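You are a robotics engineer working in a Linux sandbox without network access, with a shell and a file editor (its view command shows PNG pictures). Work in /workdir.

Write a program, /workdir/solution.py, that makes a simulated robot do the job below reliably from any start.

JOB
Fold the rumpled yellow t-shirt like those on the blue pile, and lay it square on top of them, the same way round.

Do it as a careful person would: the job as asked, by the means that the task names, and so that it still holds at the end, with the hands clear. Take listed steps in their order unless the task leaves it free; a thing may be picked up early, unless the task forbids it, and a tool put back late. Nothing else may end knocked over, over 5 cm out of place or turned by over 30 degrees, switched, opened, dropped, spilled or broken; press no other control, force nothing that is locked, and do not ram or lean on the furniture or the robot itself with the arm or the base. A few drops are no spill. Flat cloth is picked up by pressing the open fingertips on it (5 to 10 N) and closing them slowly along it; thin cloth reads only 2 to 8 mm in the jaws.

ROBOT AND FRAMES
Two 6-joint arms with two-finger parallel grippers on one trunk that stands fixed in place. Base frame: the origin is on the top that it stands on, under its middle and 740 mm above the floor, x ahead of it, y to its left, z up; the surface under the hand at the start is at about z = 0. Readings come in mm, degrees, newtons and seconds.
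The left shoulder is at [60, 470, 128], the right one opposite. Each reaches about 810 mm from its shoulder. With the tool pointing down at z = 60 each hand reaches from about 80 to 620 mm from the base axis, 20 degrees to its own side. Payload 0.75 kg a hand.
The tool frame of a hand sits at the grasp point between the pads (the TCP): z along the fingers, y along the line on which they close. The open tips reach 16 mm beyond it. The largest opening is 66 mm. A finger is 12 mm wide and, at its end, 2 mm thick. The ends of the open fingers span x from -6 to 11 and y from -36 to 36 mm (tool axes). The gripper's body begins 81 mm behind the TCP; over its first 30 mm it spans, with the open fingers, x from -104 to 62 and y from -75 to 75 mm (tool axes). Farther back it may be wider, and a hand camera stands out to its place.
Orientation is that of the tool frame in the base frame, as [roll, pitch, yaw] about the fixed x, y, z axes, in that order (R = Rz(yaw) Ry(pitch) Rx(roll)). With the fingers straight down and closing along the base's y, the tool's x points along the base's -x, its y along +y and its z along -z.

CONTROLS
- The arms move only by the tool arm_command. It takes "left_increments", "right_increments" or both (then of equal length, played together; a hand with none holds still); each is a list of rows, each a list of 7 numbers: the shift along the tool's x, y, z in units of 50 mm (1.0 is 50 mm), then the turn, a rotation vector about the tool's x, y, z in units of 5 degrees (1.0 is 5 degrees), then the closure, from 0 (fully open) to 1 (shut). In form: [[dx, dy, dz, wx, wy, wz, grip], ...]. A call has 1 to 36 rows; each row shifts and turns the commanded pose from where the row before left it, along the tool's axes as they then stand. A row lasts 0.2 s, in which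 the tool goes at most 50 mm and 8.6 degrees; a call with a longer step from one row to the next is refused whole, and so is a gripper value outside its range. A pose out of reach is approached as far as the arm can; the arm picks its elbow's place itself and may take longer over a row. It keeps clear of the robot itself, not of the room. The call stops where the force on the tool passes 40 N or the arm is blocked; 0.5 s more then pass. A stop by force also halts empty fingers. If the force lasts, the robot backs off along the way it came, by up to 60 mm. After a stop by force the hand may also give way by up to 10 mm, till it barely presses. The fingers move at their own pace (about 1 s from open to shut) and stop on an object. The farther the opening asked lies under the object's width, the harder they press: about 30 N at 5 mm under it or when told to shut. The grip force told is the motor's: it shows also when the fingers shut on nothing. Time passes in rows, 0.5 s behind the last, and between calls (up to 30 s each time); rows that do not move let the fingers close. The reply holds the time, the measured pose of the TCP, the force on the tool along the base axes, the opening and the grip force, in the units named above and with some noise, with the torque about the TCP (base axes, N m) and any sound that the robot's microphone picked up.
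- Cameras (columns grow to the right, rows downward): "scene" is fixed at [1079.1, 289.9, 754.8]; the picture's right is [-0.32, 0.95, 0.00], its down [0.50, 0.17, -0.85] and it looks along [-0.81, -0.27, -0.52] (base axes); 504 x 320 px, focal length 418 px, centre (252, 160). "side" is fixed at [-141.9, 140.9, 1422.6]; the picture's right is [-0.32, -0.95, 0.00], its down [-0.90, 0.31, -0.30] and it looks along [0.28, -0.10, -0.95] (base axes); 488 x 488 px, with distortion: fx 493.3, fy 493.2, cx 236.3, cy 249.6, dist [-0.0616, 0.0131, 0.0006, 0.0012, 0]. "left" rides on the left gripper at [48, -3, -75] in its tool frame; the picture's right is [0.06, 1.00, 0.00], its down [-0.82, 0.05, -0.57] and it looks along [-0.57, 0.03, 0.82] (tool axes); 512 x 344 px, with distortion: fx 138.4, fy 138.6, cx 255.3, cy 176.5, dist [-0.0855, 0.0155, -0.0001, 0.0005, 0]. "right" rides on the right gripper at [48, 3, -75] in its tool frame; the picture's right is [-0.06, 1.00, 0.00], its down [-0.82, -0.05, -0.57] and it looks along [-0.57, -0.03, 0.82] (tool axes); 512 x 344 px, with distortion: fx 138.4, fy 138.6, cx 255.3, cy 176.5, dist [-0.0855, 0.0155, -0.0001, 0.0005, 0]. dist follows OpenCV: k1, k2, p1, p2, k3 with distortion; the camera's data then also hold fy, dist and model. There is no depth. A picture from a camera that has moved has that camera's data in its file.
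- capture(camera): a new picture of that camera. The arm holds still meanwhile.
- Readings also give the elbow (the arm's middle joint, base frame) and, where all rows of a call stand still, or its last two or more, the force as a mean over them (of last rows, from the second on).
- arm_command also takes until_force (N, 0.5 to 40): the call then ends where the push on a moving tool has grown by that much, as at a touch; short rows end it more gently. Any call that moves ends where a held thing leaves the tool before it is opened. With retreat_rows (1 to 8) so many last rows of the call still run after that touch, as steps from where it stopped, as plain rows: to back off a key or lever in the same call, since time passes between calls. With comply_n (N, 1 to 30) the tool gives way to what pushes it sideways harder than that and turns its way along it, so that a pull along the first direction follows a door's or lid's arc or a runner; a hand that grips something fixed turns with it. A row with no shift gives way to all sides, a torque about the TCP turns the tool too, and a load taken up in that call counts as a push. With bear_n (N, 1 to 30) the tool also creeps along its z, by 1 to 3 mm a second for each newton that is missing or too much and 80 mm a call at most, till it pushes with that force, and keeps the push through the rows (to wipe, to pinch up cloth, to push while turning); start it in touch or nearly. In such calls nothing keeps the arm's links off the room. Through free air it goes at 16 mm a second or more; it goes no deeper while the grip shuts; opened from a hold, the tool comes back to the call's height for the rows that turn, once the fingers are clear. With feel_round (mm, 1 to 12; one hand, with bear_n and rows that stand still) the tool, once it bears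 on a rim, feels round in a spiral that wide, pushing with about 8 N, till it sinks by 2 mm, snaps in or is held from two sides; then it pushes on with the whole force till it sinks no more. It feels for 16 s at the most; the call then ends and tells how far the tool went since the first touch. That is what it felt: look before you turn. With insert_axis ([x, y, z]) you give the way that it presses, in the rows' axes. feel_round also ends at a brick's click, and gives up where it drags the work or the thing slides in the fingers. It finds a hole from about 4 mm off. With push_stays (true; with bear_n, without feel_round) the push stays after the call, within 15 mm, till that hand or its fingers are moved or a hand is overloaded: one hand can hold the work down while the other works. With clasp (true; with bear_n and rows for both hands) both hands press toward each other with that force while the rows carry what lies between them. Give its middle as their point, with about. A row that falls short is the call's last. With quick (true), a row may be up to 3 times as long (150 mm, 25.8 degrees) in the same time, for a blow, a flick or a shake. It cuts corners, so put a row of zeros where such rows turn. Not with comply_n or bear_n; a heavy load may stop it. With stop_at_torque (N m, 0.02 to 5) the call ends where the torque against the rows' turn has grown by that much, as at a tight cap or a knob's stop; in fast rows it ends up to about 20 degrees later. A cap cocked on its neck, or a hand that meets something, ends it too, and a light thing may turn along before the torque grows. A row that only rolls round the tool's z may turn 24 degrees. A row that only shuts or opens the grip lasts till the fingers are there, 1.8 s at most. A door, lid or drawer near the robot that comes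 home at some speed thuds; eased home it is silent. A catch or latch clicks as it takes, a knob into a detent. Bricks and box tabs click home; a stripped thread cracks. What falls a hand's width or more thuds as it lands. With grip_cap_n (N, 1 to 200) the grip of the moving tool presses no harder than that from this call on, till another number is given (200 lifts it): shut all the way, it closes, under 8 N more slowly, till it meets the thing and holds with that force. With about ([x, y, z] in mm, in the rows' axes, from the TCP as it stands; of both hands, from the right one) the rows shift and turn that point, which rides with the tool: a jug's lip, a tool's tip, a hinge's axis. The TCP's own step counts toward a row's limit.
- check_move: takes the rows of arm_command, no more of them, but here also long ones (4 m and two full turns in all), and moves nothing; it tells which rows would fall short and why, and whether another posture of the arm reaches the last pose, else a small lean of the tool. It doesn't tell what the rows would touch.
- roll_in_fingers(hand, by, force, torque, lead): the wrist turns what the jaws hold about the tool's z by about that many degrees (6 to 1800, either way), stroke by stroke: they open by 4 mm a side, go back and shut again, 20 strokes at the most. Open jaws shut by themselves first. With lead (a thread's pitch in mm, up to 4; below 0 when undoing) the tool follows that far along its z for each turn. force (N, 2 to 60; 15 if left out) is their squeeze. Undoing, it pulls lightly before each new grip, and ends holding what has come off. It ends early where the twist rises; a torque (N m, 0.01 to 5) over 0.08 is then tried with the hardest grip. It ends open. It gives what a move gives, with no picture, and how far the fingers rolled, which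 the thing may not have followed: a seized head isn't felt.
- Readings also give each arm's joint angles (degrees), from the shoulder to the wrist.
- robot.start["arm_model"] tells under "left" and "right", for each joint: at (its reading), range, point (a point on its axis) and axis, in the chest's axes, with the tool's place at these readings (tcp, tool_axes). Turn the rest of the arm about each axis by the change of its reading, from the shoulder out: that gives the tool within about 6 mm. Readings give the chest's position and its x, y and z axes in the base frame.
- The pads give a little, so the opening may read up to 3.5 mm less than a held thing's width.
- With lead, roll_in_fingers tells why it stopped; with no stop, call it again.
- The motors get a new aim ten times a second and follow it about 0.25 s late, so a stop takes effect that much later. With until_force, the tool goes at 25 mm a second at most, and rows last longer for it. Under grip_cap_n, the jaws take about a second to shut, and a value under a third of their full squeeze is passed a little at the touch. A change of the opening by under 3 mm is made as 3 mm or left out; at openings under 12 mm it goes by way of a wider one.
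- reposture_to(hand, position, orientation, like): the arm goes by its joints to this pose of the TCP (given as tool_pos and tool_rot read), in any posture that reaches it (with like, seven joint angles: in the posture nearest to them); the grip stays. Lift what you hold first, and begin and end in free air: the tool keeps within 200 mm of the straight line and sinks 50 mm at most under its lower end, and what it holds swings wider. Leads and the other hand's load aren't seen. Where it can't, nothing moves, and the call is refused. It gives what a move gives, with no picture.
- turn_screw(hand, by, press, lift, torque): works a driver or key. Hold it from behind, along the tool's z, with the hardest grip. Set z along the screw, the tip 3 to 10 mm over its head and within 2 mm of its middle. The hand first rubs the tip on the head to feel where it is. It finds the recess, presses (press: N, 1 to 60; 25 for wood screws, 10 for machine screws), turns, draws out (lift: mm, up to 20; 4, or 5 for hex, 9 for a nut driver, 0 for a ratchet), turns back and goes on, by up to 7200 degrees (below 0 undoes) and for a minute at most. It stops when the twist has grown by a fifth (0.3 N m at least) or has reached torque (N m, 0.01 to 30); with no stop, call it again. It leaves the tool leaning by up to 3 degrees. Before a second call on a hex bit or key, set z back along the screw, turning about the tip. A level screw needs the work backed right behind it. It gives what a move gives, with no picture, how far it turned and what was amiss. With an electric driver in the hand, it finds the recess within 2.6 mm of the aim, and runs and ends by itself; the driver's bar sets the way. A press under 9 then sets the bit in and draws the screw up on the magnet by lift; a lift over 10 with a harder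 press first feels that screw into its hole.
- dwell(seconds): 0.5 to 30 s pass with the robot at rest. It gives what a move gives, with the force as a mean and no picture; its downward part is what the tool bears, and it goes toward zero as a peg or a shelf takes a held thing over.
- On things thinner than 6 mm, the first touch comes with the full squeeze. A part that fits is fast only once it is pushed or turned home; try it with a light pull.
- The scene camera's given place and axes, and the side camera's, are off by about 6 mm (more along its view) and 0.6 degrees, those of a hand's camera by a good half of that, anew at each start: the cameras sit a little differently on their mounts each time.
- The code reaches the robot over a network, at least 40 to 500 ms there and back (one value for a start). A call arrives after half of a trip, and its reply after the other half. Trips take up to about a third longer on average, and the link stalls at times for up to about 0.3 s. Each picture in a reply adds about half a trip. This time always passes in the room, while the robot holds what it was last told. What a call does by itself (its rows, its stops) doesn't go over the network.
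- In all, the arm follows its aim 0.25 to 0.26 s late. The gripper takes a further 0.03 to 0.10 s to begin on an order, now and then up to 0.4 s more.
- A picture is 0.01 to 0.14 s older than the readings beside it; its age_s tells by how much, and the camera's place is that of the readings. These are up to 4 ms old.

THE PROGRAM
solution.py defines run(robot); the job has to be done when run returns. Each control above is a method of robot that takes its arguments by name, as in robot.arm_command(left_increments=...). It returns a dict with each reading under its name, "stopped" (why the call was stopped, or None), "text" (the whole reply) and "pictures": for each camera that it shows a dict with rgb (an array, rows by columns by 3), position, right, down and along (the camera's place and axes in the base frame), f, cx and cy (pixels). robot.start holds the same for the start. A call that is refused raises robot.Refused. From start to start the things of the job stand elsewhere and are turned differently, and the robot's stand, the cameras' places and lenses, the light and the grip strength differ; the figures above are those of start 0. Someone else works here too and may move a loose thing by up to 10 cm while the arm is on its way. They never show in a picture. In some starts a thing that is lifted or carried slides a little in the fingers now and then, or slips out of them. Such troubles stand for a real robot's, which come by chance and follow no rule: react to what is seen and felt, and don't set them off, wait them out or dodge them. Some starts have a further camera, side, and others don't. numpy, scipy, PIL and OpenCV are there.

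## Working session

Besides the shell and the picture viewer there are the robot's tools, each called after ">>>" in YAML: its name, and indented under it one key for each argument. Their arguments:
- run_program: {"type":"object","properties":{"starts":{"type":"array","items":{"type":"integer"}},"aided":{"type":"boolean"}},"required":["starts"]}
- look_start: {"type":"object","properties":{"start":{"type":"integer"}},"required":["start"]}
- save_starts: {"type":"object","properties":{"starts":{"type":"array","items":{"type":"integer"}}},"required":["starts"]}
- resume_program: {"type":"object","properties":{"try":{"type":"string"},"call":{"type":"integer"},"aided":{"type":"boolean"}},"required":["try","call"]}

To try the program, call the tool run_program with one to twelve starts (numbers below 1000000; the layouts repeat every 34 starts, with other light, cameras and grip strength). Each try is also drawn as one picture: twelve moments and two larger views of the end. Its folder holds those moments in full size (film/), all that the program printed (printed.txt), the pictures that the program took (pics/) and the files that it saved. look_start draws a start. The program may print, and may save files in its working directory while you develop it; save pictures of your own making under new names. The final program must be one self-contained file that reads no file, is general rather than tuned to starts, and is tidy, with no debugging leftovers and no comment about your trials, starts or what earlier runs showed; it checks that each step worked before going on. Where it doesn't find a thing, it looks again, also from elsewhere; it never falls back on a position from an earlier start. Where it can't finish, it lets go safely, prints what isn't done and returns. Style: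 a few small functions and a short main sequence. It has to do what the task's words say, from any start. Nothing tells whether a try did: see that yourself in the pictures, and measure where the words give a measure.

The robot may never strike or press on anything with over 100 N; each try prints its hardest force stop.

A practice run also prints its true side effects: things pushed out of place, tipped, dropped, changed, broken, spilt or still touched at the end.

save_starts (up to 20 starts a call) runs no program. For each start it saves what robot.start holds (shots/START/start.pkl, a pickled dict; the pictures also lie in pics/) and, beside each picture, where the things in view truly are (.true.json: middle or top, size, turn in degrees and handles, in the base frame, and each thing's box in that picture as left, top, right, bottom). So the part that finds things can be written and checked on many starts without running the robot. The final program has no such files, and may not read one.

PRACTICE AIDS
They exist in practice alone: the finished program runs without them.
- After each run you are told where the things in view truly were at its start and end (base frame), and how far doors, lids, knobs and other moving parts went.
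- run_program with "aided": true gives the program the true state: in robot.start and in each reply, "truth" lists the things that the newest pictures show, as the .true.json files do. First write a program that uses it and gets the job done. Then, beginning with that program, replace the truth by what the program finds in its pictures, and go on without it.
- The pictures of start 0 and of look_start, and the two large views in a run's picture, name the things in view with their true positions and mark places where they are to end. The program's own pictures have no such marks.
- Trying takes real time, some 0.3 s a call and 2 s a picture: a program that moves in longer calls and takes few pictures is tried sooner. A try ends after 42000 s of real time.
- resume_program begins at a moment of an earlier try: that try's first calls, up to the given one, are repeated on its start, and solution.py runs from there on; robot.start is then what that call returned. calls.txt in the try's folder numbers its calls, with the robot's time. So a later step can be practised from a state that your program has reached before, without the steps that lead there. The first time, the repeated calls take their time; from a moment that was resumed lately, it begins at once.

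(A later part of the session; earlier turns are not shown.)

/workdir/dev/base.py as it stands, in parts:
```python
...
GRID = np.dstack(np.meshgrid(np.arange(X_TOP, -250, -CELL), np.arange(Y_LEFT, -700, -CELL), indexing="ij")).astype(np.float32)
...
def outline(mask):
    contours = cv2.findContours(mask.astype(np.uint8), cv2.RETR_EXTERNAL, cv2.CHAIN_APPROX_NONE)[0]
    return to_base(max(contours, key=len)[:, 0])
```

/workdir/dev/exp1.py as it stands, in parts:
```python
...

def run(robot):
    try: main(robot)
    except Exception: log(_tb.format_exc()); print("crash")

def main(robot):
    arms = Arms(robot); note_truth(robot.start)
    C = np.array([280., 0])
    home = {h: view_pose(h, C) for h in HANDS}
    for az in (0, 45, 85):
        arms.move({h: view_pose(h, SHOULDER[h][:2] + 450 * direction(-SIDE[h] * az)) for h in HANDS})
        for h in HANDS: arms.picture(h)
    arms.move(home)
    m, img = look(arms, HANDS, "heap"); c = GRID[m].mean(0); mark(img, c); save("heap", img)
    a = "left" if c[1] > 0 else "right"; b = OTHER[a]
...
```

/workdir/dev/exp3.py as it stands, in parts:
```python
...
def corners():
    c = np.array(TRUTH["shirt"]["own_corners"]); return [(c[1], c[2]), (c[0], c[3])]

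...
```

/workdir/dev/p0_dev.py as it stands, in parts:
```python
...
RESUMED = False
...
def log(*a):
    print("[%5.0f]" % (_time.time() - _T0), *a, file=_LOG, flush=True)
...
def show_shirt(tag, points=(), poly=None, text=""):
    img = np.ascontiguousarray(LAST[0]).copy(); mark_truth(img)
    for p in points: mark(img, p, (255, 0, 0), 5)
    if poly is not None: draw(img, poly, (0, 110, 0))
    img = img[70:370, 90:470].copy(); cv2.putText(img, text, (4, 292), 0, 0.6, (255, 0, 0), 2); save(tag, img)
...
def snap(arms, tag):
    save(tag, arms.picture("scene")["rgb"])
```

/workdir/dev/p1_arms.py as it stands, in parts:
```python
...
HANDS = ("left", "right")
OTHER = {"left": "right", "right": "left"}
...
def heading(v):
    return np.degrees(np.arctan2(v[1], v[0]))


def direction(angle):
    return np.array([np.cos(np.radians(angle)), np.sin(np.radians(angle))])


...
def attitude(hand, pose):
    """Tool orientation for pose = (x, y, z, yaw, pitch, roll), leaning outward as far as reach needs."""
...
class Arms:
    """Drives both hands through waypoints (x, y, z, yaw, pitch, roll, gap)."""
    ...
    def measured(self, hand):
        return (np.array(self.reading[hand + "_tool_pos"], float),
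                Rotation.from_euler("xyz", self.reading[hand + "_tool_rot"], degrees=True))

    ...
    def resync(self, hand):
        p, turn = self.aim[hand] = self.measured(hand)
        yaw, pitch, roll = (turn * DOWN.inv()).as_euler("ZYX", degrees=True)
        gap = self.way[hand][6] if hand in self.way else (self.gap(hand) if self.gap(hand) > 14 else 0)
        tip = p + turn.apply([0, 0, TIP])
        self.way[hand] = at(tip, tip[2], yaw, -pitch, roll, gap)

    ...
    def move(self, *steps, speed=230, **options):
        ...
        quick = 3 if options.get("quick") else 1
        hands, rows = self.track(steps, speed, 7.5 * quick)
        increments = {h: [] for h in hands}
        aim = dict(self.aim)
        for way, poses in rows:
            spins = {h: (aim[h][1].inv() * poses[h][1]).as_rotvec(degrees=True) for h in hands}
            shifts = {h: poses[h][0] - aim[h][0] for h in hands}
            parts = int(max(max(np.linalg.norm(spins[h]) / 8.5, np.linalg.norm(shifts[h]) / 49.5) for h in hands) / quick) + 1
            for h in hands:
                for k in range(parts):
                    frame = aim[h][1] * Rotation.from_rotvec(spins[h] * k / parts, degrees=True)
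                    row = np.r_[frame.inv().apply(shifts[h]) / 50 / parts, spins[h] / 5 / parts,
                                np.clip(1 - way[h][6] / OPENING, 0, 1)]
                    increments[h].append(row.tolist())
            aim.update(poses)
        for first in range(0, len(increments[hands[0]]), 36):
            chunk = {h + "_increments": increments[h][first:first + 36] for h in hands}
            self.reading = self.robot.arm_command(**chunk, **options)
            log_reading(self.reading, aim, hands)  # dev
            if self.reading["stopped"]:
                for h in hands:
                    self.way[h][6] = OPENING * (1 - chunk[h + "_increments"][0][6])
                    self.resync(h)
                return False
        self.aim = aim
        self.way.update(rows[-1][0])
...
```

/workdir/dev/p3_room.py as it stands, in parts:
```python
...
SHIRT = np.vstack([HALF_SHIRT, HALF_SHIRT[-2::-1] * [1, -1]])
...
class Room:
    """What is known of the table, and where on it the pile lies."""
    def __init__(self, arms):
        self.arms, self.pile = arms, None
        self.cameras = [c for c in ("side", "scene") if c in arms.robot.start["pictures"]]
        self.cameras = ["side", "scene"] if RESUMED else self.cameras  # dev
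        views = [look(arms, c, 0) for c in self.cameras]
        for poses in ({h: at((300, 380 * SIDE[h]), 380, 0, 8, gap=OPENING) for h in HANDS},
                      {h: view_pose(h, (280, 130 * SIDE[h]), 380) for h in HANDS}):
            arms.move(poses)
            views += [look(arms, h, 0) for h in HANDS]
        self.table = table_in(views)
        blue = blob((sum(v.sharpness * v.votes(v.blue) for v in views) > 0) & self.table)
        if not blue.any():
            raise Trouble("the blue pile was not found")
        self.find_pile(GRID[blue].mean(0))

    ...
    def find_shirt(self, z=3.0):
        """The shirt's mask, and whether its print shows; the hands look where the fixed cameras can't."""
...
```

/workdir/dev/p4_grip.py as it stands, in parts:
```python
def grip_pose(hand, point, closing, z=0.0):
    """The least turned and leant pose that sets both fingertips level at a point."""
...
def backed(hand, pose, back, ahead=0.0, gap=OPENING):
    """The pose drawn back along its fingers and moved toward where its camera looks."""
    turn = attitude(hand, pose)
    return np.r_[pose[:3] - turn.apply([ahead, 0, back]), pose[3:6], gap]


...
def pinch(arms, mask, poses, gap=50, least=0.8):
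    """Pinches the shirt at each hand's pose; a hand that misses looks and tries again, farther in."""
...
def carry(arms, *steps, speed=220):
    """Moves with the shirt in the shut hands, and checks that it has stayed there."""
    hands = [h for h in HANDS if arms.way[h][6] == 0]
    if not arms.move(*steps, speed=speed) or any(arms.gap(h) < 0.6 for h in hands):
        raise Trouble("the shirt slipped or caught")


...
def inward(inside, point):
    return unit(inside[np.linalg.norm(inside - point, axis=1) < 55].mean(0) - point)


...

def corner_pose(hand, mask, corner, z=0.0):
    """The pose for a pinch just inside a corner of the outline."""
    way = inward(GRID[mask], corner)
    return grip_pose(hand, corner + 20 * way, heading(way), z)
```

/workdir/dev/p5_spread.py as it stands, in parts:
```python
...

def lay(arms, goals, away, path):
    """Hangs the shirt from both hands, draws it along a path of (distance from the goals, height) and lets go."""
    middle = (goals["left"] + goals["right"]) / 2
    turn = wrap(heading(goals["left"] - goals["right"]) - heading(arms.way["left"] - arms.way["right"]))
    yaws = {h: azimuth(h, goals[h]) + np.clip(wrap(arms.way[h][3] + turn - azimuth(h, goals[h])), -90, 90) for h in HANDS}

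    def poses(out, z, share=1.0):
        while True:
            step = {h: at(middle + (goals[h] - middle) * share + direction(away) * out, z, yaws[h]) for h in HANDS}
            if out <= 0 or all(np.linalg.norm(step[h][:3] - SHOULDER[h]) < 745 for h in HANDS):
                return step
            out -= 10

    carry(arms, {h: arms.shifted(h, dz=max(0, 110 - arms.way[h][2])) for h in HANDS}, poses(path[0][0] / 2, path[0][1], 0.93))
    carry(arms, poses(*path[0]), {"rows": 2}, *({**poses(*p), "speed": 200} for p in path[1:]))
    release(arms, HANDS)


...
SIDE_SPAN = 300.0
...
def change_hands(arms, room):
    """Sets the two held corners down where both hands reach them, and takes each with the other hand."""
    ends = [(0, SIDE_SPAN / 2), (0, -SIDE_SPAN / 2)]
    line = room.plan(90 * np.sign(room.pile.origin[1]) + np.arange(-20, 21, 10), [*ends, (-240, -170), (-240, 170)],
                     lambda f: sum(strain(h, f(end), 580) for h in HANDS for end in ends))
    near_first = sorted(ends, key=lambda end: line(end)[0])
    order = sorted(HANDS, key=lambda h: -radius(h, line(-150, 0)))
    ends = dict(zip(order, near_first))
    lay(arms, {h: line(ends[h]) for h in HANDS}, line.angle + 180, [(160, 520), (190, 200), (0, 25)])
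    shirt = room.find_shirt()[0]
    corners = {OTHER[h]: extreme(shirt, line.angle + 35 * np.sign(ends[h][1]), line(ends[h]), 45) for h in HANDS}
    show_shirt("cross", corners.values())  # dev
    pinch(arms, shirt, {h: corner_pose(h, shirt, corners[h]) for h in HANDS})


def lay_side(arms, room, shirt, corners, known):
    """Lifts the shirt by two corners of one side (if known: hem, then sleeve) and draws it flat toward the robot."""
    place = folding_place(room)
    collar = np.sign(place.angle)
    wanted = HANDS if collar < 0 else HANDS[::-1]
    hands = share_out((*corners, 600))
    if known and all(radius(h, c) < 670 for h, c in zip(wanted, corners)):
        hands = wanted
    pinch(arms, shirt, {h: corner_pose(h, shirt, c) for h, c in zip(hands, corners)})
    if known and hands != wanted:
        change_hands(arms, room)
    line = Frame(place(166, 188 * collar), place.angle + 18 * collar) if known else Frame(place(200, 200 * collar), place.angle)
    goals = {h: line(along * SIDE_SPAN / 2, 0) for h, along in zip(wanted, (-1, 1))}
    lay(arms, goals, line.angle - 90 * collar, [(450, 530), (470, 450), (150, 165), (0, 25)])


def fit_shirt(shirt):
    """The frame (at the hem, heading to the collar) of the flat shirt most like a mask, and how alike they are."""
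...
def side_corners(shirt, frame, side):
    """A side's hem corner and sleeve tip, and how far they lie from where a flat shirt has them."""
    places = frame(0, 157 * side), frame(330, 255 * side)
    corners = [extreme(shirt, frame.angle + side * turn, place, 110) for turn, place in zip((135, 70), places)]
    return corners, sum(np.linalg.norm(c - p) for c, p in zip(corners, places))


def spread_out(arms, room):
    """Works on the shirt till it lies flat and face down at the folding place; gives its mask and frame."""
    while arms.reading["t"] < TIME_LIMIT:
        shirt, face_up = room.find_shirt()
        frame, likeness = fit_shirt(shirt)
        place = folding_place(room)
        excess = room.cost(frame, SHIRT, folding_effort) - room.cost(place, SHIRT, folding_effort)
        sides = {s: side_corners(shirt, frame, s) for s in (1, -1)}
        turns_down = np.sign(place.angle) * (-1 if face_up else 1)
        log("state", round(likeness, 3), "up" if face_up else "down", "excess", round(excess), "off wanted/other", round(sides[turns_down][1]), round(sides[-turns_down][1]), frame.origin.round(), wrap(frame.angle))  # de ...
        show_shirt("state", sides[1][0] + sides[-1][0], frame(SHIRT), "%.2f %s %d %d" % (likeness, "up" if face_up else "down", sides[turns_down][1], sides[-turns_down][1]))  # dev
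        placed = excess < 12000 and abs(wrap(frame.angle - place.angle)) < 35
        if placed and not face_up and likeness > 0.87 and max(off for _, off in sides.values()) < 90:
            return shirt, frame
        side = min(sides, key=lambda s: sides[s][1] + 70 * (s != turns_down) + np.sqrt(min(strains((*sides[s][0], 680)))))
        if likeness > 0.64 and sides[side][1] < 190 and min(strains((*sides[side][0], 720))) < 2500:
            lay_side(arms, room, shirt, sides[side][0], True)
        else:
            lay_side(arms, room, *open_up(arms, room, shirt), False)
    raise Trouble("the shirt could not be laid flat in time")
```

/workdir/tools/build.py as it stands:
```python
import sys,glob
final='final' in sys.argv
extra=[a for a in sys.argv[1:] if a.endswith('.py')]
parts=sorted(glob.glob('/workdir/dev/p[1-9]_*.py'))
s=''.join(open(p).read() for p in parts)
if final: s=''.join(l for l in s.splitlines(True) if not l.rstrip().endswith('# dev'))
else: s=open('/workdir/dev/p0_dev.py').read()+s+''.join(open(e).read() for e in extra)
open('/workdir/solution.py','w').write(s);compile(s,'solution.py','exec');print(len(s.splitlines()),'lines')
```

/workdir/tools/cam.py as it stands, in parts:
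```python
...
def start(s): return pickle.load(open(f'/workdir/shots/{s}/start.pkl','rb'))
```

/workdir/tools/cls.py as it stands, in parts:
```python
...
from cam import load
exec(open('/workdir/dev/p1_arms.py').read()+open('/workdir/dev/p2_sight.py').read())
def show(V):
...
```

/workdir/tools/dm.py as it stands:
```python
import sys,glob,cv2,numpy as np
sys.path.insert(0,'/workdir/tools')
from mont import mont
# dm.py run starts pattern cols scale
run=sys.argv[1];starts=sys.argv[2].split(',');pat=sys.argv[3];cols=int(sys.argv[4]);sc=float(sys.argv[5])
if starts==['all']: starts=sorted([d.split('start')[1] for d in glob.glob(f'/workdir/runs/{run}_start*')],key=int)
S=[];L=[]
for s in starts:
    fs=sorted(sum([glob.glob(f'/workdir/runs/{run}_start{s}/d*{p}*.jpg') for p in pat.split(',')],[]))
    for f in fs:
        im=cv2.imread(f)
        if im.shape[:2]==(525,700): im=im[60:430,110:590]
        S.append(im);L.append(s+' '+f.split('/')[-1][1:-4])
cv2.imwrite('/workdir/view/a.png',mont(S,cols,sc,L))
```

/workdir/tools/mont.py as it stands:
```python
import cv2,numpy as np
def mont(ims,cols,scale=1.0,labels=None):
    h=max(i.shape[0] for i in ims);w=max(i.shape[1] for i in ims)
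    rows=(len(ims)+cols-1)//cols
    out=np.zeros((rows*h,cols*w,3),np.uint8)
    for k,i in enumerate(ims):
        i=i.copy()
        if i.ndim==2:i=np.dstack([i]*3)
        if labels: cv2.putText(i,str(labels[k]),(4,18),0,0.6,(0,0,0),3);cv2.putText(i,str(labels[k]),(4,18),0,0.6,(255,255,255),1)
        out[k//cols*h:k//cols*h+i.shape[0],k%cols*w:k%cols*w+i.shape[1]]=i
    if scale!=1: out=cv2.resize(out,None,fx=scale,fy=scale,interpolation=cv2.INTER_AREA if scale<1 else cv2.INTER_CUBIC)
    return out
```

View /workdir/view/a.png

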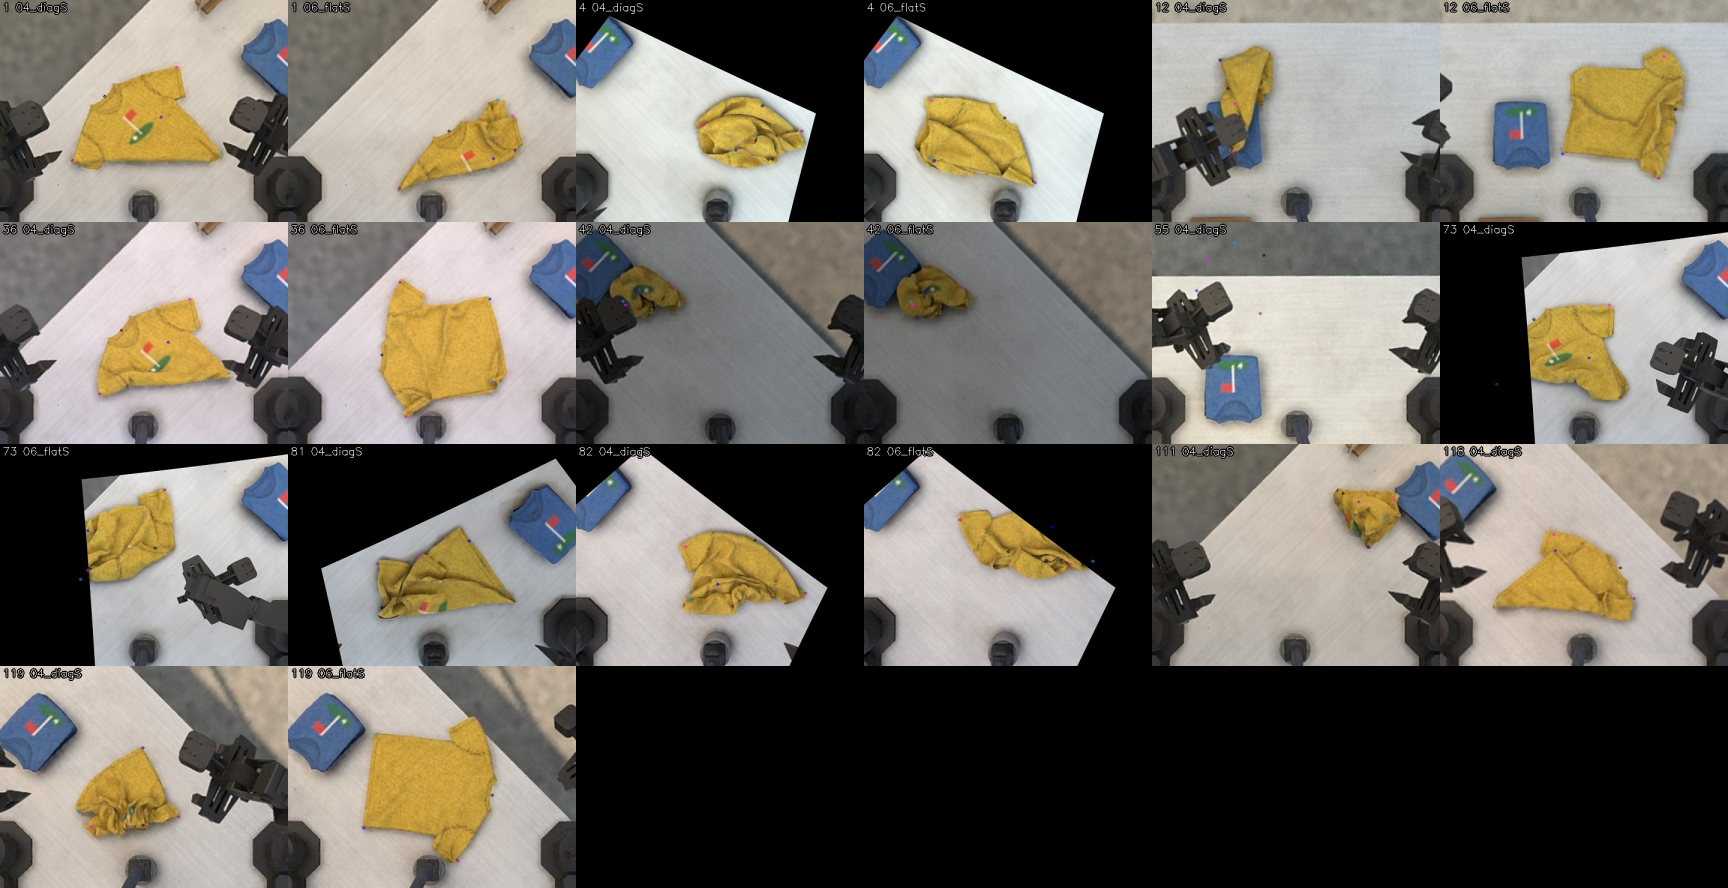

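```bash
cd /workdir; grep -h "would meet" runs/*/log.txt | cut -c1-420 | head -20; cat dev/exp9.py | head -60; cut -c1-170 runs/017_start119/log.txt | head -24
```

```text
[    4] mast 0 0 [(90, "left hand would fall short: row 2 (row 2: the arm would meet the robot's body; short by 11.0 mm and 1.0 degrees; no clear posture reaches the last pose from here; it does with the tool turned by [-1.0")]
[    6] mast 0 90 [(70, "left hand would fall short: row 2 (row 2: the arm would meet the robot's body; short by 13.0 mm and 1.0 degrees; no clear posture reaches the last pose from here; it does with the tool turned by [-11.")]
[   10] base 140 left hand would fall short: row 1 (row 1: the arm would meet the robot's body; short by 6.0 mm and 0.0 degrees; no clear posture reaches the last pose from here; it does with the tool turned by [-5.0,
[   12] pair 90 0 0 [(50, 'left hand would fall short: row 2 (row 2: the arm would meet the other arm; short by 12.0 mm and 0.0 degrees; another posture of the arm reaches the last pose)\nright hand would fall short: row 2 (row ')]
[   16] pair 0 0 20 [(95, 'left hand would fall short: row 2 (row 2: the arm would meet the other arm; short by 4.0 mm and 0.0 degrees; another posture of the arm reaches the last pose)')]
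[    5] mast 0 0 [(90, "left hand would fall short: row 2 (row 2: the arm would meet the robot's body; short by 9.0 mm and 1.0 degrees; no clear posture reaches the last pose from here; it does with the tool turned by [-1.0,")]
[    6] mast 0 90 [(70, "left hand would fall short: row 2 (row 2: the arm would meet the robot's body; short by 11.0 mm and 1.0 degrees; no clear posture reaches the last pose from here; it does with the tool turned by [-11.")]
[   11] base 140 left hand would fall short: row 1 (row 1: the arm would meet the robot's body; short by 3.0 mm and 0.0 degrees; no clear posture reaches the last pose from here; it does with the tool turned by [-5.0,
[   12] pair 90 0 0 [(50, 'left hand would fall short: row 2 (row 2: the arm would meet the other arm; short by 12.0 mm and 0.0 degrees; another posture of the arm reaches the last pose)\nright hand would fall short: row 2 (row ')]
[   16] pair 0 0 20 [(80, 'left hand would fall short: row 2 (row 2: the arm would meet the other arm; short by 24.0 mm and 0.0 degrees; another posture of the arm reaches the last pose)\nright hand would fall short: row 2 (row ')]
[    4] mast 0 0 [(90, "left hand would fall short: row 2 (row 2: the arm would meet the robot's body; short by 11.0 mm and 1.0 degrees; no clear posture reaches the last pose from here; it does with the tool turned by [-1.0")]
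[    4] mast 0 90 [(70, "left hand would fall short: row 2 (row 2: the arm would meet the robot's body; short by 11.0 mm and 1.0 degrees; no clear posture reaches the last pose from here; it does with the tool turned by [-11.")]
[    8] base 140 left hand would fall short: row 1 (row 1: the arm would meet the robot's body; short by 6.0 mm and 0.0 degrees; no clear posture reaches the last pose from here; it does with the tool turned by [-5.0,
[    9] pair 90 0 0 [(50, 'left hand would fall short: row 2 (row 2: the arm would meet the other arm; short by 12.0 mm and 0.0 degrees; another posture of the arm reaches the last pose)\nright hand would fall short: row 2 (row ')]
[   12] pair 0 0 20 [(80, 'left hand would fall short: row 2 (row 2: the arm would meet the other arm; short by 24.0 mm and 0.0 degrees; another posture of the arm reaches the last pose)\nright hand would fall short: row 2 (row ')]
[    6] mast 0 0 [(90, "left hand would fall short: row 2 (row 2: the arm would meet the robot's body; short by 6.0 mm and 0.0 degrees; no clear posture reaches the last pose from here; it does with the tool turned by [-1.0,")]
[    8] mast 0 90 [(70, "left hand would fall short: row 2 (row 2: the arm would meet the robot's body; short by 8.0 mm and 1.0 degrees; no clear posture reaches the last pose from here; it does with the tool turned by [-11.0")]
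[   15] base 140 left hand would fall short: row 1 (row 1: the arm would meet the robot's body; short by 3.0 mm and 0.0 degrees; no clear posture reaches the last pose from here; it does with the tool turned by [-5.0,
[   16] pair 90 0 0 [(65, 'right hand would fall short: row 2 (row 2: the arm would meet the other arm; short by 5.0 mm and 0.0 degrees; another posture of the arm reaches the last pose)')]
[   22] pair 0 0 20 [(80, 'left hand would fall short: row 2 (row 2: the arm would meet the other arm; short by 23.0 mm and 0.0 degrees; another posture of the arm reaches the last pose)\nright hand would fall short: row 2 (row ')]

def main(robot):
    arms = Arms(robot); note_truth(robot.start)
    o = np.array([287., 216.]); a = unit(np.array([257., -199]) - o); n = np.array([-a[1], a[0]]); d = heading(a)
    def B(u, v): return o + a * u + n * v
    V = {"left": 76., "right": -76.}
    pinch(arms, {"left": (B(16, V["left"]), d + 90), "right": (B(16, V["right"]), azimuth("right", B(16, -76)) + 90)}, 40)
    yaw = {h: arms.way[h][3] for h in HANDS}
    scene(arms, "pinch")
    def W(u, z, roll=15): return {h: at(B(u, V[h]), z, yaw[h], roll=(-roll if h == "right" else 0)) for h in HANDS}
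    arms.move(W(40, 60, 5), W(110, 140), W(190, 170), speed=200); scene(arms, "top")
    arms.move(W(270, 145), W(340, 85), W(372, 35), speed=200); scene(arms, "down")
    release(arms, HANDS, 36)
    arms.move(AWAY); side(arms, "packet", 15.); scene(arms, "packet")
[    2] t=99.8 | l [148, 207, 64] e[1, 1, 3] w36.7 F[0, -1, 2] | r [28, -81, 60] e[0, -1, -2] w37.4 F[1, 1, 3]  
[    9] t=101.5 | l [146, 206, 18] e[-1, 0, 0] w36.5 F[1, 0, 5] | r [28, -81, 20] e[-1, -1, 2] w37.4 F[0, 0, 7]  
[   31] t=103.6 | l [149, 205, 18] e[2, -1, 0] w2.3 F[0, -1, 8] | r [33, -80, 20] e[4, 0, 2] w2.3 F[2, -1, 9]  
[   31] pinched {'left': 2.3, 'right': 2.3}
[   64] t=106.9 | l [246, 194, 32] e[-6, 4, 0] w2.3 F[-4, 4, 1] | r [271, -106, 36] e[-6, -3, 4] w2.2 F[-2, -2, 1]  
[   82] t=108.7 | l [250, 189, 156] e[-1, -1, -6] w36.4 F[0, 1, -3] | r [278, -102, 147] e[0, 0, -15] w36.2 F[0, 0, -2]  
[   88] t=111.0 | l [436, 168, 68] e[4, -5, 7] w36.4 F[1, -2, 2] | r [485, -130, 68] e[-1, 3, 7] w36.2 F[0, 2, 1]  
[   92] t=112.7 | l [432, 172, 21] e[0, -1, 3] w36.4 F[0, 0, 1] | r [485, -131, 21] e[-1, 2, 3] w36.2 F[1, 1, 3]  
[  130] t=115.4 | l [433, 171, 18] e[1, -2, 0] w2.3 F[-3, 2, 9] | r [486, -130, 19] e[0, 4, 1] w2.9 F[0, 2, 8]  
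[  130] pinched {'left': 2.3, 'right': 2.9}
[  173] t=118.7 | l [328, 183, 24] e[2, 2, -8] w2.2 F[6, -4, 0] | r [242, -101, 30] e[3, -2, -2] w2.9 F[1, 1, 3]  
[  194] t=120.4 | l [325, 183, 155] e[-1, 2, -7] w36.2 F[0, 0, -2] | r [239, -103, 148] e[0, -5, -14] w35.8 F[-1, 0, -4]  
[  196] t=123.0 | l [229, 398, 320] e[-1, -2, 4] w39.2 F[0, 1, -3] | r [232, -394, 320] e[2, 6, 4] w38.9 F[0, 1, -3]  
[  196] truth [[270.0, 205.0, 14.0], [341.0, 202.0, 19.0], [225.0, -104.0, 26.0], [287.0, -98.0, 14.0]] [257.0, -199.0, 3.0] 0.55 33.0
[  198] t=125.9 | l [306, 127, 214] e[-3, 3, -2] w65.9 F[-3, 5, -2]  
[  199] truth [[270.0, 205.0, 14.0], [341.0, 202.0, 19.0], [225.0, -104.0, 26.0], [287.0, -98.0, 14.0]] [257.0, -199.0, 3.0] 0.55 33.0
```

```bash
cd /workdir; grep -h "would meet" runs/030*/log.txt | cut -c1-520; sed -n '/^ *1[0-2][0-9]/p' runs/030_start119/calls.txt | head -30 | cut -c1-200; cat runs/030_start119/printed.txt
```

```text
[ 1472] t=257.5 | l [93, 172, 125] e[10, 19, 4] w66.1 F[-1, 4, -1] | r [14, -99, 148] e[6, 0, 27] w65.9 F[2, 1, 4]  ["right hand out of reach, approached as far as the arm can: row 19 (row 19: the arm would meet the robot's body; short by 9.0 mm and 1.0 degrees)"]
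[ 1475] t=260.4 | l [95, 161, 111] e[-19, -13, 93] w61.9 F[0, 0, 2] | r [15, -100, 145] e[0, 61, 127] w61.7 F[2, -2, 3]  ["right hand out of reach, approached as far as the arm can: row 1 (row 1: the arm would meet the robot's body; short by 32.0 mm and 0.0 degrees)"]
[ 1479] t=266.4 | l [93, 146, 132] e[4, 1, 11] w66.1 F[0, -1, 2] | r [15, -95, 152] e[-2, 2, 31] w66.1 F[2, 0, 5]  ["right hand out of reach, approached as far as the arm can: row 4 (row 4: the arm would meet the robot's body; short by 22.0 mm and 0.0 degrees)"]
[ 1482] t=269.3 | l [95, 151, 112] e[-25, -14, 94] w61.9 F[-1, -1, 2] | r [15, -95, 151] e[-9, 63, 133] w61.9 F[1, -2, 4]  ["right hand out of reach, approached as far as the arm can: row 1 (row 1: the arm would meet the robot's body; short by 37.0 mm and 0.0 degrees)"]
100 243.5 s arm_command
101 246.4 s arm_command
102 246.8 s capture
103 247.6 s capture
104 251.4 s arm_command
105 251.8 s capture
106 257.5 s arm_command
107 257.9 s capture
108 258.6 s capture
109 260.4 s arm_command
110 262.7 s arm_command
111 264.7 s arm_command
112 266.4 s arm_command
113 266.8 s capture
114 267.4 s capture
115 269.3 s arm_command
116 271.6 s arm_command
117 273.5 s arm_command
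118 275.2 s arm_command
119 275.6 s capture
120 276.3 s capture
121 278.6 s arm_command
122 285.1 s arm_command
123 289.4 s arm_command
124 296.3 s arm_command
125 298.2 s arm_command
126 303.1 s arm_command
127 303.5 s capture
128 304.2 s capture
129 308.2 s arm_command
Not done: the shirt could not be laid flat in time.
```

```bash
cd /workdir; python - <<'E'
import re
def sub(f,a,b):
    s=open(f).read(); assert s.count(a)==1,(f,a,s.count(a)); open(f,'w').write(s.replace(a,b))
sub('dev/p1_arms.py','''        for h in hands:
            error = self.measured(h)[0] - aim[h][0]
            if "bear_n" in options:
                self.aim[h] = (aim[h][0] + [0, 0, error[2] - 4], aim[h][1])
            elif np.linalg.norm(error) > 35:
                self.resync(h)
            else:
                self.aim[h] = (aim[h][0] + 0.6 * error, aim[h][1])
        return True
''','''        arrived = True
        for h in hands:
            error = self.measured(h)[0] - aim[h][0]
            if "bear_n" in options:
                self.aim[h] = (aim[h][0] + [0, 0, error[2] - 4], aim[h][1])
            elif np.linalg.norm(error) > 45:
                self.resync(h)
                arrived = False
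            else:
                self.aim[h] = (aim[h][0] + 0.6 * error, aim[h][1])
        return arrived
''')
sub('dev/p4_grip.py','''    turn = attitude(hand, pose)
    return np.r_[pose[:3] - turn.apply([ahead, 0, back]), pose[3:6], gap]
''','''    point = pose[:3] - attitude(hand, pose).apply([ahead, 0, back])
    point[:2] *= max(1, (20 + back) / np.linalg.norm(point[:2]))
    return np.r_[point, pose[3:6], gap]
''')
sub('dev/p4_grip.py','''def corner_pose(hand, mask, corner, z=0.0):
    """The pose for a pinch just inside a corner of the outline."""
    way = inward(GRID[mask], corner)
    return grip_pose(hand, corner + 20 * way, heading(way), z)
''','''def corner_pose(hand, mask, corner, z=0.0):
    """The pose for a pinch just inside a corner of the outline."""
    way = inward(GRID[mask], corner)
    return grip_pose(hand, corner + 20 * way, heading(way), z)


def pinch_edge(arms, mask, corners):
    """Takes an edge by its two corners, the jaws closing across it."""
    across = heading(corners["left"] - corners["right"]) + 90
    pinch(arms, mask, {h: grip_pose(h, c + P["inset"] * inward(GRID[mask], c), across + P["turn"]) for h, c in corners.items()}, P["gap"])
''')
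sub('dev/p5_spread.py','''    pinch(arms, shirt, {h: corner_pose(h, shirt, corners[h]) for h in HANDS})
''','''    pinch_edge(arms, shirt, corners)
''')
sub('dev/p5_spread.py','''    pinch(arms, shirt, {h: corner_pose(h, shirt, c) for h, c in zip(hands, corners)})
''','''    pinch_edge(arms, shirt, dict(zip(hands, corners)))
''')
sub('dev/p5_spread.py','def lay(arms, goals, away, path):','def lay(arms, goals, away, path, higher=None):')
sub('dev/p5_spread.py','''direction(away) * out, z, yaws[h]) for h in HANDS}''','''direction(away) * out, z - (P["drop"] if higher == OTHER[h] and z > 100 else 0), yaws[h]) for h in HANDS}''')
sub('dev/p5_spread.py','''    carry(arms, poses(*path[0]), {"rows": 2}, *({**poses(*p), "speed": 200} for p in path[1:]))
''','''    snap(arms, "lift")  # dev
    carry(arms, poses(*path[0]), {"rows": 2})
    snap(arms, "hang")  # dev
    carry(arms, *(poses(*p) for p in path[1:]), speed=200)
''')
sub('dev/p5_spread.py','''    goals = {h: line(along * SIDE_SPAN / 2, 0) for h, along in zip(wanted, (-1, 1))}
    lay(arms, goals, line.angle - 90 * collar, [(450, 530), (470, 450), (150, 165), (0, 25)])
''','''    goals = {h: line(along * P["span"] / 2, 0) for h, along in zip(wanted, (-1, 1))}
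    lay(arms, goals, line.angle - 90 * collar, [(450, 530), (470, 450), (150, 165), (10, 25)], wanted[1] if known else None)
''')
sub('dev/p5_spread.py','excess < 12000','excess < 40000')
sub('dev/p3_room.py','''if RESUMED else self.cameras''','''if arms.robot.start["t"] > 0 else self.cameras''')
s=open('dev/p0_dev.py').read()
s+='''P = dict(inset=18, turn=0, gap=40, span=315, drop=0)
'''
open('dev/p0_dev.py','w').write(s)
open('dev/e31.py','w').write('''
def run(robot):
    try:
        arms = Arms(robot); room = Room(arms)
        for k, change in enumerate([{}, {}, dict(drop=45), dict(drop=45), None]):
            shirt, face_up = room.find_shirt(); frame, likeness = fit_shirt(shirt)
            sides = {s: side_corners(shirt, frame, s) for s in (1, -1)}
            show_shirt("state", sides[1][0] + sides[-1][0], frame(SHIRT), "%.2f" % likeness)
            if change is None or likeness < 0.7: break
            P.update(change)
            lay_side(arms, room, shirt, sides[np.sign(frame.axes[1, 0])][0], True)
    except Exception: log(_tb.format_exc()); print("crash")
''')
E
python tools/build.py dev/e31.py; cat tools/sim.py | head -80
```

```text
1020 lines
"""Scripted stand-in with a flat renderer: catches crashes and unreachable waypoints."""
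import sys,os,pickle,json,inspect,numpy as np,cv2
from scipy.spatial.transform import Rotation as R
sys.path.insert(0,'/workdir/tools')
from fake import Fake
n=int(sys.argv[1]);wrong=len(sys.argv)>2 and sys.argv[2]=='wrong';d=f'/tmp/fake_start{n}';os.system(f'rm -rf {d}');os.makedirs(d);os.chdir(d)
G={};exec(compile(open('/workdir/solution.py').read(),'/workdir/solution.py','exec'),G);globals().update({k:G[k] for k in('Frame','SHIRT','CORNERS','PILE','direction','GRID','painted','to_cell','HANDS')})
def up(name):
    for f in inspect.stack(0):
        if f.function==name: return f.frame.f_locals
class Sim(Fake):
    def __init__(s,n):
        super().__init__(n);T=json.load(open(f'/workdir/shots/{n%34}/pics/000_scene.true.json'))['things']+s.start['truth']+json.load(open(f'/workdir/shots/{n%34}/pics/000_left.true.json'))['things']+json.load(open(f'/workdir/shots/{n%34}/pics/000_right.true.json'))['things']
        t=[x for x in T if 'blue' in x['name'] and x['centre'][2]>20][0];s.pile=Frame(t['centre'][:2],t['yaw']+90)
        y=[x for x in T if 'yellow' in x['name']][0];s.poly=Frame(y['centre'][:2],20)([(110,0),(60,70),(0,100),(-90,60),(-100,-50),(0,-95)]);s.red=None;s.on=False;s.lays=0
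        X,Y=GRID[...,0],GRID[...,1];c=s.pile.origin
        s.table=(X<c[0]+381) if c[0]<300 else (X-Y<640) if c[1]>0 else (X+Y<652)
        s.start.pop('truth');s.start['t']=0;s.r=dict(s.start);s.worst=0
    def arm_command(s,**k):
        r=super().arm_command(**k)
        for h in HANDS:
            if r[h+'_gripper_width']<=3: r[h+'_gripper_width']=7.
        L=up('take_lowest')
        if L and 'lane' in L and not up('pinch'): s.poly=L['lane']([(0,0),(150,70),(L['run']-80,10),(150,-70)])
        if up('release'):
            if (L:=up('lay_diagonal')): e=L['span']/2+20;s.poly=L['line']([(20,e),(-230,-110),(20,-e)]);s.poly=L['line']([(10,e),(-100,100),(-230,-110),(10,-e)])
            elif (L:=up('change_hands')) and up('lay'): s.poly=L['line']([(15,165),(-240,120),(-240,-120),(15,-165)])
            elif (L:=up('lay_side')) and up('lay'):
                f=L['place'];s.red=None
                if wrong and not L['known']: f=Frame(f(400,0),f.angle+180)
                if not L['known']: s.red=f(220,0)
                s.poly=f(SHIRT);s.flat=f
            elif (L:=up('fold_hem')): s.poly=s.flat([(200,90),(423,90),(423,-90),(200,-90)])
            elif (L:=up('fold_side')) and L['side']==np.sign(s.flat.axes[1,0]): s.poly=s.flat([(0,82),(420,92),(420,-92),(0,-82)])
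            elif up('lay_on_pile'): s.on=True
        if (L:=up('slide_pile')) and 'u' in L and not up('find_pile'): s.pile=Frame(L['push'](L['u'],0),s.pile.angle)
        return r
    def capture(s,camera):
        p=dict(s.start['pictures'][camera])
        if camera in HANDS:
            Q0=R.from_euler('xyz',s.start[camera+'_tool_rot'],degrees=True);Q=R.from_euler('xyz',s.r[camera+'_tool_rot'],degrees=True)*Q0.inv()
            p['position']=Q.apply(np.array(p['position'])-s.start[camera+'_tool_pos'])+s.r[camera+'_tool_pos']
            for k in('right','down','along'): p[k]=Q.apply(np.array(p[k],float))
        p['dist']=[0]*5;H,W=p['rgb'].shape[:2];u,v=np.meshgrid(np.arange(W),np.arange(H))
        ray=((u-p['cx'])/p['f'])[...,None]*np.array(p['right'])+((v-p['cy'])/p.get('fy',p['f']))[...,None]*np.array(p['down'])+np.array(p['along'])
        img=np.full((H,W,3),120,np.uint8)
        def put(mask,z,col):
            t=(z-p['position'][2])/np.minimum(ray[...,2],-1e-3);c=to_cell(np.array(p['position'][:2])+t[...,None]*ray[...,:2]).astype(np.float32)
            img[cv2.remap(mask.astype(np.uint8),c[...,0],c[...,1],cv2.INTER_NEAREST)>0]=col
        put(s.table,0,(205,205,205))
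        if not s.on: put(painted(s.poly),3,(190,152,58))
        if s.red is not None: put(painted(s.red+CORNERS*18),3,(220,70,60))
        put(painted(s.pile(PILE)),41,(60,100,165));put(painted(s.pile(CORNERS*15+[-78,0])),41,(50,130,70))
        if s.on: put(painted(s.pile(PILE*1.03)),60,(190,152,58))
        put(painted(s.pile(CORNERS*18)),60 if s.on else 41,(220,70,60))
        p['rgb']=img;s.r['t']+=0.3;return {'pictures':{camera:p}}
S=Sim(n);G['run'](S);print(n,'t=%.0f'%S.r['t'])
os.system("grep -v ' t=\|saved\|sight\|closed\|plan' log.txt | cut -c8-150 | head -40")
```

>>> resume_program:
  try: "008_start119"
  call: 39
  aided: true

```text
start 119: the program ran to its end; ended at 259 s after 75 calls; force stops 0; side effects: none; picture: runs/031_start119/film.png
truly, at the start (base frame, mm): yellow t-shirt middle [202.0, 60.0, 28.0], its own corners (two of the hem, then the upper outer ends) [[222.0, -2.0, 2.0], [278.0, 71.0, 2.0], [284.0, 111.0, 1.0], [158.0, -23.0, 1.0]], the middle of its top edge [162.0, 154.0, 2.0], 20% lying open; folded blue t-shirt middle [441.0, 344.0, 31.0], turned 46.0 degrees; folded blue t-shirt middle [448.0, 349.0, 10.0], turned 44.0 degrees; sale sign middle [262.0, 587.0, 71.0], turned 45.0 degrees
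truly, at the end (base frame, mm): yellow t-shirt middle [210.0, -57.0, 6.0], its own corners (two of the hem, then the upper outer ends) [[111.0, 169.0, 11.0], [351.0, 114.0, 2.0], [440.0, -149.0, 1.0], [30.0, -180.0, 32.0]], the middle of its top edge [205.0, -239.0, 2.0], 86% lying open; sale sign middle [262.0, 587.0, 71.0], turned 45.0 degrees; folded blue t-shirt middle [441.0, 344.0, 31.0], turned 46.0 degrees; folded blue t-shirt middle [448.0, 349.0, 10.0], turned 44.0 degrees
```

```bash
cd /workdir; grep -v "truth\|saved\|plan\|merged" runs/031_start119/log.txt | cut -c1-200; python tools/dm.py 031 all state,lift,hang 3 0.9
```

```text
[  683] t=100.0 | l [292, 381, 393] e[-6, 1, -3] w65.9 F[-2, 2, -5] | r [295, -381, 394] e[-2, -1, -2] w66.1 F[-2, -2, -4]  
[  686] t=103.8 | l [247, 181, 393] e[1, 0, -2] w65.9 F[-2, 3, -5] | r [246, -181, 389] e[0, 1, -7] w66.1 F[-2, -4, -5]  
[  689] t=108.0 | l [492, 340, 287] e[-5, 0, 1] w65.9 F[-9, 2, -6] | r [258, -482, 274] e[-2, -2, 8] w66.1 F[2, 1, 3]  
[  691] t=110.2 | l [487, 330, 155] e[5, 3, -6] w65.9 F[8, -3, 1] | r [259, -482, 269] e[-1, -2, 3] w66.1 F[2, -1, 2]  
[  691] pile [440. 341.] [440. 341.] 135 [441.0, 344.0, 31.0] 46.0
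[  693] t=113.2 | l [265, 477, 274] e[5, -3, 8] w65.9 F[3, 0, 3] | r [259, -480, 267] e[-1, 0, 1] w66.1 F[1, -1, 3]  
[  695] t=116.9 | l [259, 478, 269] e[-1, -2, 3] w65.9 F[2, -1, 3] | r [373, -249, 335] e[0, -2, -9] w66.1 F[-3, -3, -3]  
[  699] t=121.5 | l [442, 148, 117] e[-4, 5, -4] w65.9 F[-6, 6, -1] | r [482, -96, 118] e[0, 0, -2] w66.1 F[-10, -8, -2]  
[  700] sight {'left': array([-5. , -2.5]), 'right': array([ -7.5, -15. ])}
[  704] t=124.9 | l [434, 177, 20] e[0, -3, 2] w40.3 F[0, -1, 3] | r [482, -150, 20] e[1, 0, 2] w40.3 F[1, 0, 4]  
[  748] t=131.2 | l [435, 175, 18] e[0, -5, 0] w3.4 F[1, -2, 9] | r [482, -148, 19] e[1, 1, 1] w3.8 F[-2, -2, 9]  
[  748] closed {'left': 3.4, 'right': 3.8}
[  775] t=135.5 | l [315, 84, 528] e[1, -7, -11] w3.2 F[2, -3, 4] | r [228, -198, 535] e[3, 11, -7] w3.4 F[2, 0, -4]  
[  793] t=138.4 | l [492, 43, 528] e[3, -1, -4] w3.2 F[-2, 1, -1] | r [391, -271, 538] e[-1, 3, -2] w3.4 F[1, 1, 2]  
[  826] t=144.3 | l [120, 160, 46] e[0, 4, 5] w3.1 F[1, -3, 0] | r [25, -151, 46] e[2, -7, 5] w3.4 F[0, 0, 2]  
[  835] t=146.2 | l [120, 161, 166] e[0, 5, -5] w40.1 F[-1, 0, -3] | r [23, -149, 159] e[0, -5, -12] w39.4 F[1, 0, -3]  
[  838] t=150.2 | l [253, 478, 272] e[-7, -2, 6] w66.1 F[-3, 0, -2] | r [255, -475, 271] e[-5, 5, 5] w64.1 F[-2, 1, -3]  
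[  840] t=153.8 | l [258, 479, 270] e[-2, -1, 4] w66.1 F[-3, -1, -2] | r [369, -244, 346] e[1, -4, 1] w64.1 F[-4, -3, -4]  
[  844] t=158.0 | l [368, 116, 119] e[-2, 7, -2] w66.1 F[-4, 5, -2] | r [437, -118, 119] e[-3, -2, -2] w64.1 F[-6, -5, -2]  
[  845] sight {'left': array([-7.5, -2.5]), 'right': array([ -7.5, -12.5])}
[  850] t=161.4 | l [354, 142, 22] e[4, -3, 4] w40.3 F[0, 0, 4] | r [443, -164, 23] e[-2, 3, 5] w39.8 F[-1, 1, 3]  
[  886] t=167.7 | l [352, 140, 18] e[2, -5, 0] w2.5 F[0, -4, 9] | r [446, -164, 20] e[0, 3, 2] w4.3 F[-3, -1, 9]  
[  886] closed {'left': 2.5, 'right': 4.3}
[  911] t=172.0 | l [319, 81, 523] e[6, -9, -15] w2.3 F[0, 0, -3] | r [226, -202, 533] e[1, 7, -9] w4.1 F[0, 0, -1]  
[  927] t=174.9 | l [488, 40, 534] e[-1, -3, 3] w2.3 F[-7, 5, -8] | r [391, -273, 540] e[-2, 1, 0] w4.1 F[-3, -1, -1]  
[  958] t=180.8 | l [123, 165, 46] e[3, 9, 5] w2.3 F[1, -2, 1] | r [28, -149, 47] e[5, -5, 6] w4.0 F[0, 1, 2]  
[  965] t=182.7 | l [119, 158, 164] e[-1, 3, -6] w40.3 F[1, 0, -3] | r [24, -148, 160] e[1, -4, -11] w40.0 F[1, 0, -2]  
[  969] t=186.7 | l [256, 480, 272] e[-4, 0, 6] w66.1 F[-3, 0, -3] | r [252, -476, 268] e[-8, 4, 2] w66.1 F[-3, 0, -2]  
[  972] t=191.7 | l [400, 125, 120] e[20, 28, -1] w66.1 F[-6, 21, -1] | r [460, -110, 116] e[24, -34, -6] w66.1 F[-6, -21, -2]  
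[  973] sight {'left': array([-5. , -2.5]), 'right': array([ -7.5, -12.5])}
[  975] t=195.1 | l [352, 115, 24] e[-10, -17, 6] w40.3 F[0, -1, 3] | r [429, -111, 25] e[-13, 16, 7] w39.8 F[0, 1, 2]  
[ 1022] t=201.4 | l [356, 119, 18] e[-7, -13, 0] w4.0 F[1, -4, 8] | r [434, -115, 19] e[-8, 12, 1] w3.8 F[-1, 2, 8]  
[ 1022] closed {'left': 4.0, 'right': 3.8}
[ 1066] t=205.6 | l [312, 74, 481] e[-3, -15, -15] w3.8 F[2, -4, 3] | r [221, -197, 536] e[-4, 12, -6] w3.8 F[3, 2, 8]  
[ 1095] t=208.6 | l [509, 26, 491] e[-9, -8, 3] w3.8 F[2, -4, 4] | r [416, -278, 542] e[-5, 4, 3] w3.8 F[-1, 0, -2]  
[ 1159] t=214.5 | l [124, 162, 46] e[4, 6, 5] w3.6 F[0, -6, -1] | r [23, -145, 42] e[0, -2, 1] w3.6 F[1, 2, 2]  
[ 1171] t=216.4 | l [118, 163, 166] e[-2, 7, -5] w39.6 F[0, 0, -4] | r [23, -145, 162] e[0, -1, -10] w39.6 F[-1, 0, -2]  
[ 1174] t=220.5 | l [257, 478, 270] e[-3, -2, 4] w66.1 F[-3, -1, -3] | r [256, -478, 270] e[-4, 2, 4] w65.9 F[-3, 1, -2]  
[ 1178] t=225.3 | l [259, 479, 269] e[-1, -1, 3] w66.1 F[-3, -1, -4] | r [46, -94, 340] e[2, -4, -5] w65.9 F[0, -4, -4]  
[ 1182] t=229.5 | l [396, 116, 117] e[24, 29, -4] w66.1 F[0, 15, -2] | r [414, -70, 119] e[-9, 2, -2] w65.9 F[-13, -15, -2]  
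[ 1184] sight {'left': array([-7.5, -2.5]), 'right': array([ -5., -15.])}
[ 1191] t=233.0 | l [364, 121, 25] e[11, -1, 7] w40.3 F[11, 0, 2] | r [405, -99, 26] e[-25, 27, 8] w39.6 F[-11, 1, 3]  
[ 1267] t=239.4 | l [336, 103, 19] e[-17, -19, 1] w2.5 F[2, -2, 9] | r [450, -140, 19] e[21, -15, 1] w4.0 F[1, 1, 9]  
[ 1267] closed {'left': 2.5, 'right': 4.0}
[ 1305] t=243.6 | l [300, 64, 481] e[-14, -25, -14] w2.5 F[3, -4, 4] | r [250, -220, 537] e[25, -12, -5] w3.8 F[2, 0, 1]  
[ 1326] t=246.7 | l [507, 22, 487] e[-11, -12, -1] w2.5 F[-7, 7, -8] | r [425, -288, 541] e[5, -6, 1] w3.8 F[0, 0, -1]  
[ 1369] t=252.7 | l [117, 163, 49] e[-3, 7, 8] w2.3 F[1, -5, -1] | r [28, -155, 43] e[5, -11, 2] w3.8 F[1, 0, 2]  
[ 1379] t=254.6 | l [119, 163, 167] e[-1, 7, -4] w40.3 F[0, 0, -3] | r [23, -144, 163] e[0, 0, -8] w39.8 F[0, -1, -2]  
[ 1381] t=258.6 | l [257, 478, 275] e[-3, -2, 9] w65.9 F[-2, 0, -4] | r [258, -479, 272] e[-2, 1, 6] w66.1 F[-3, 1, -3]  
```

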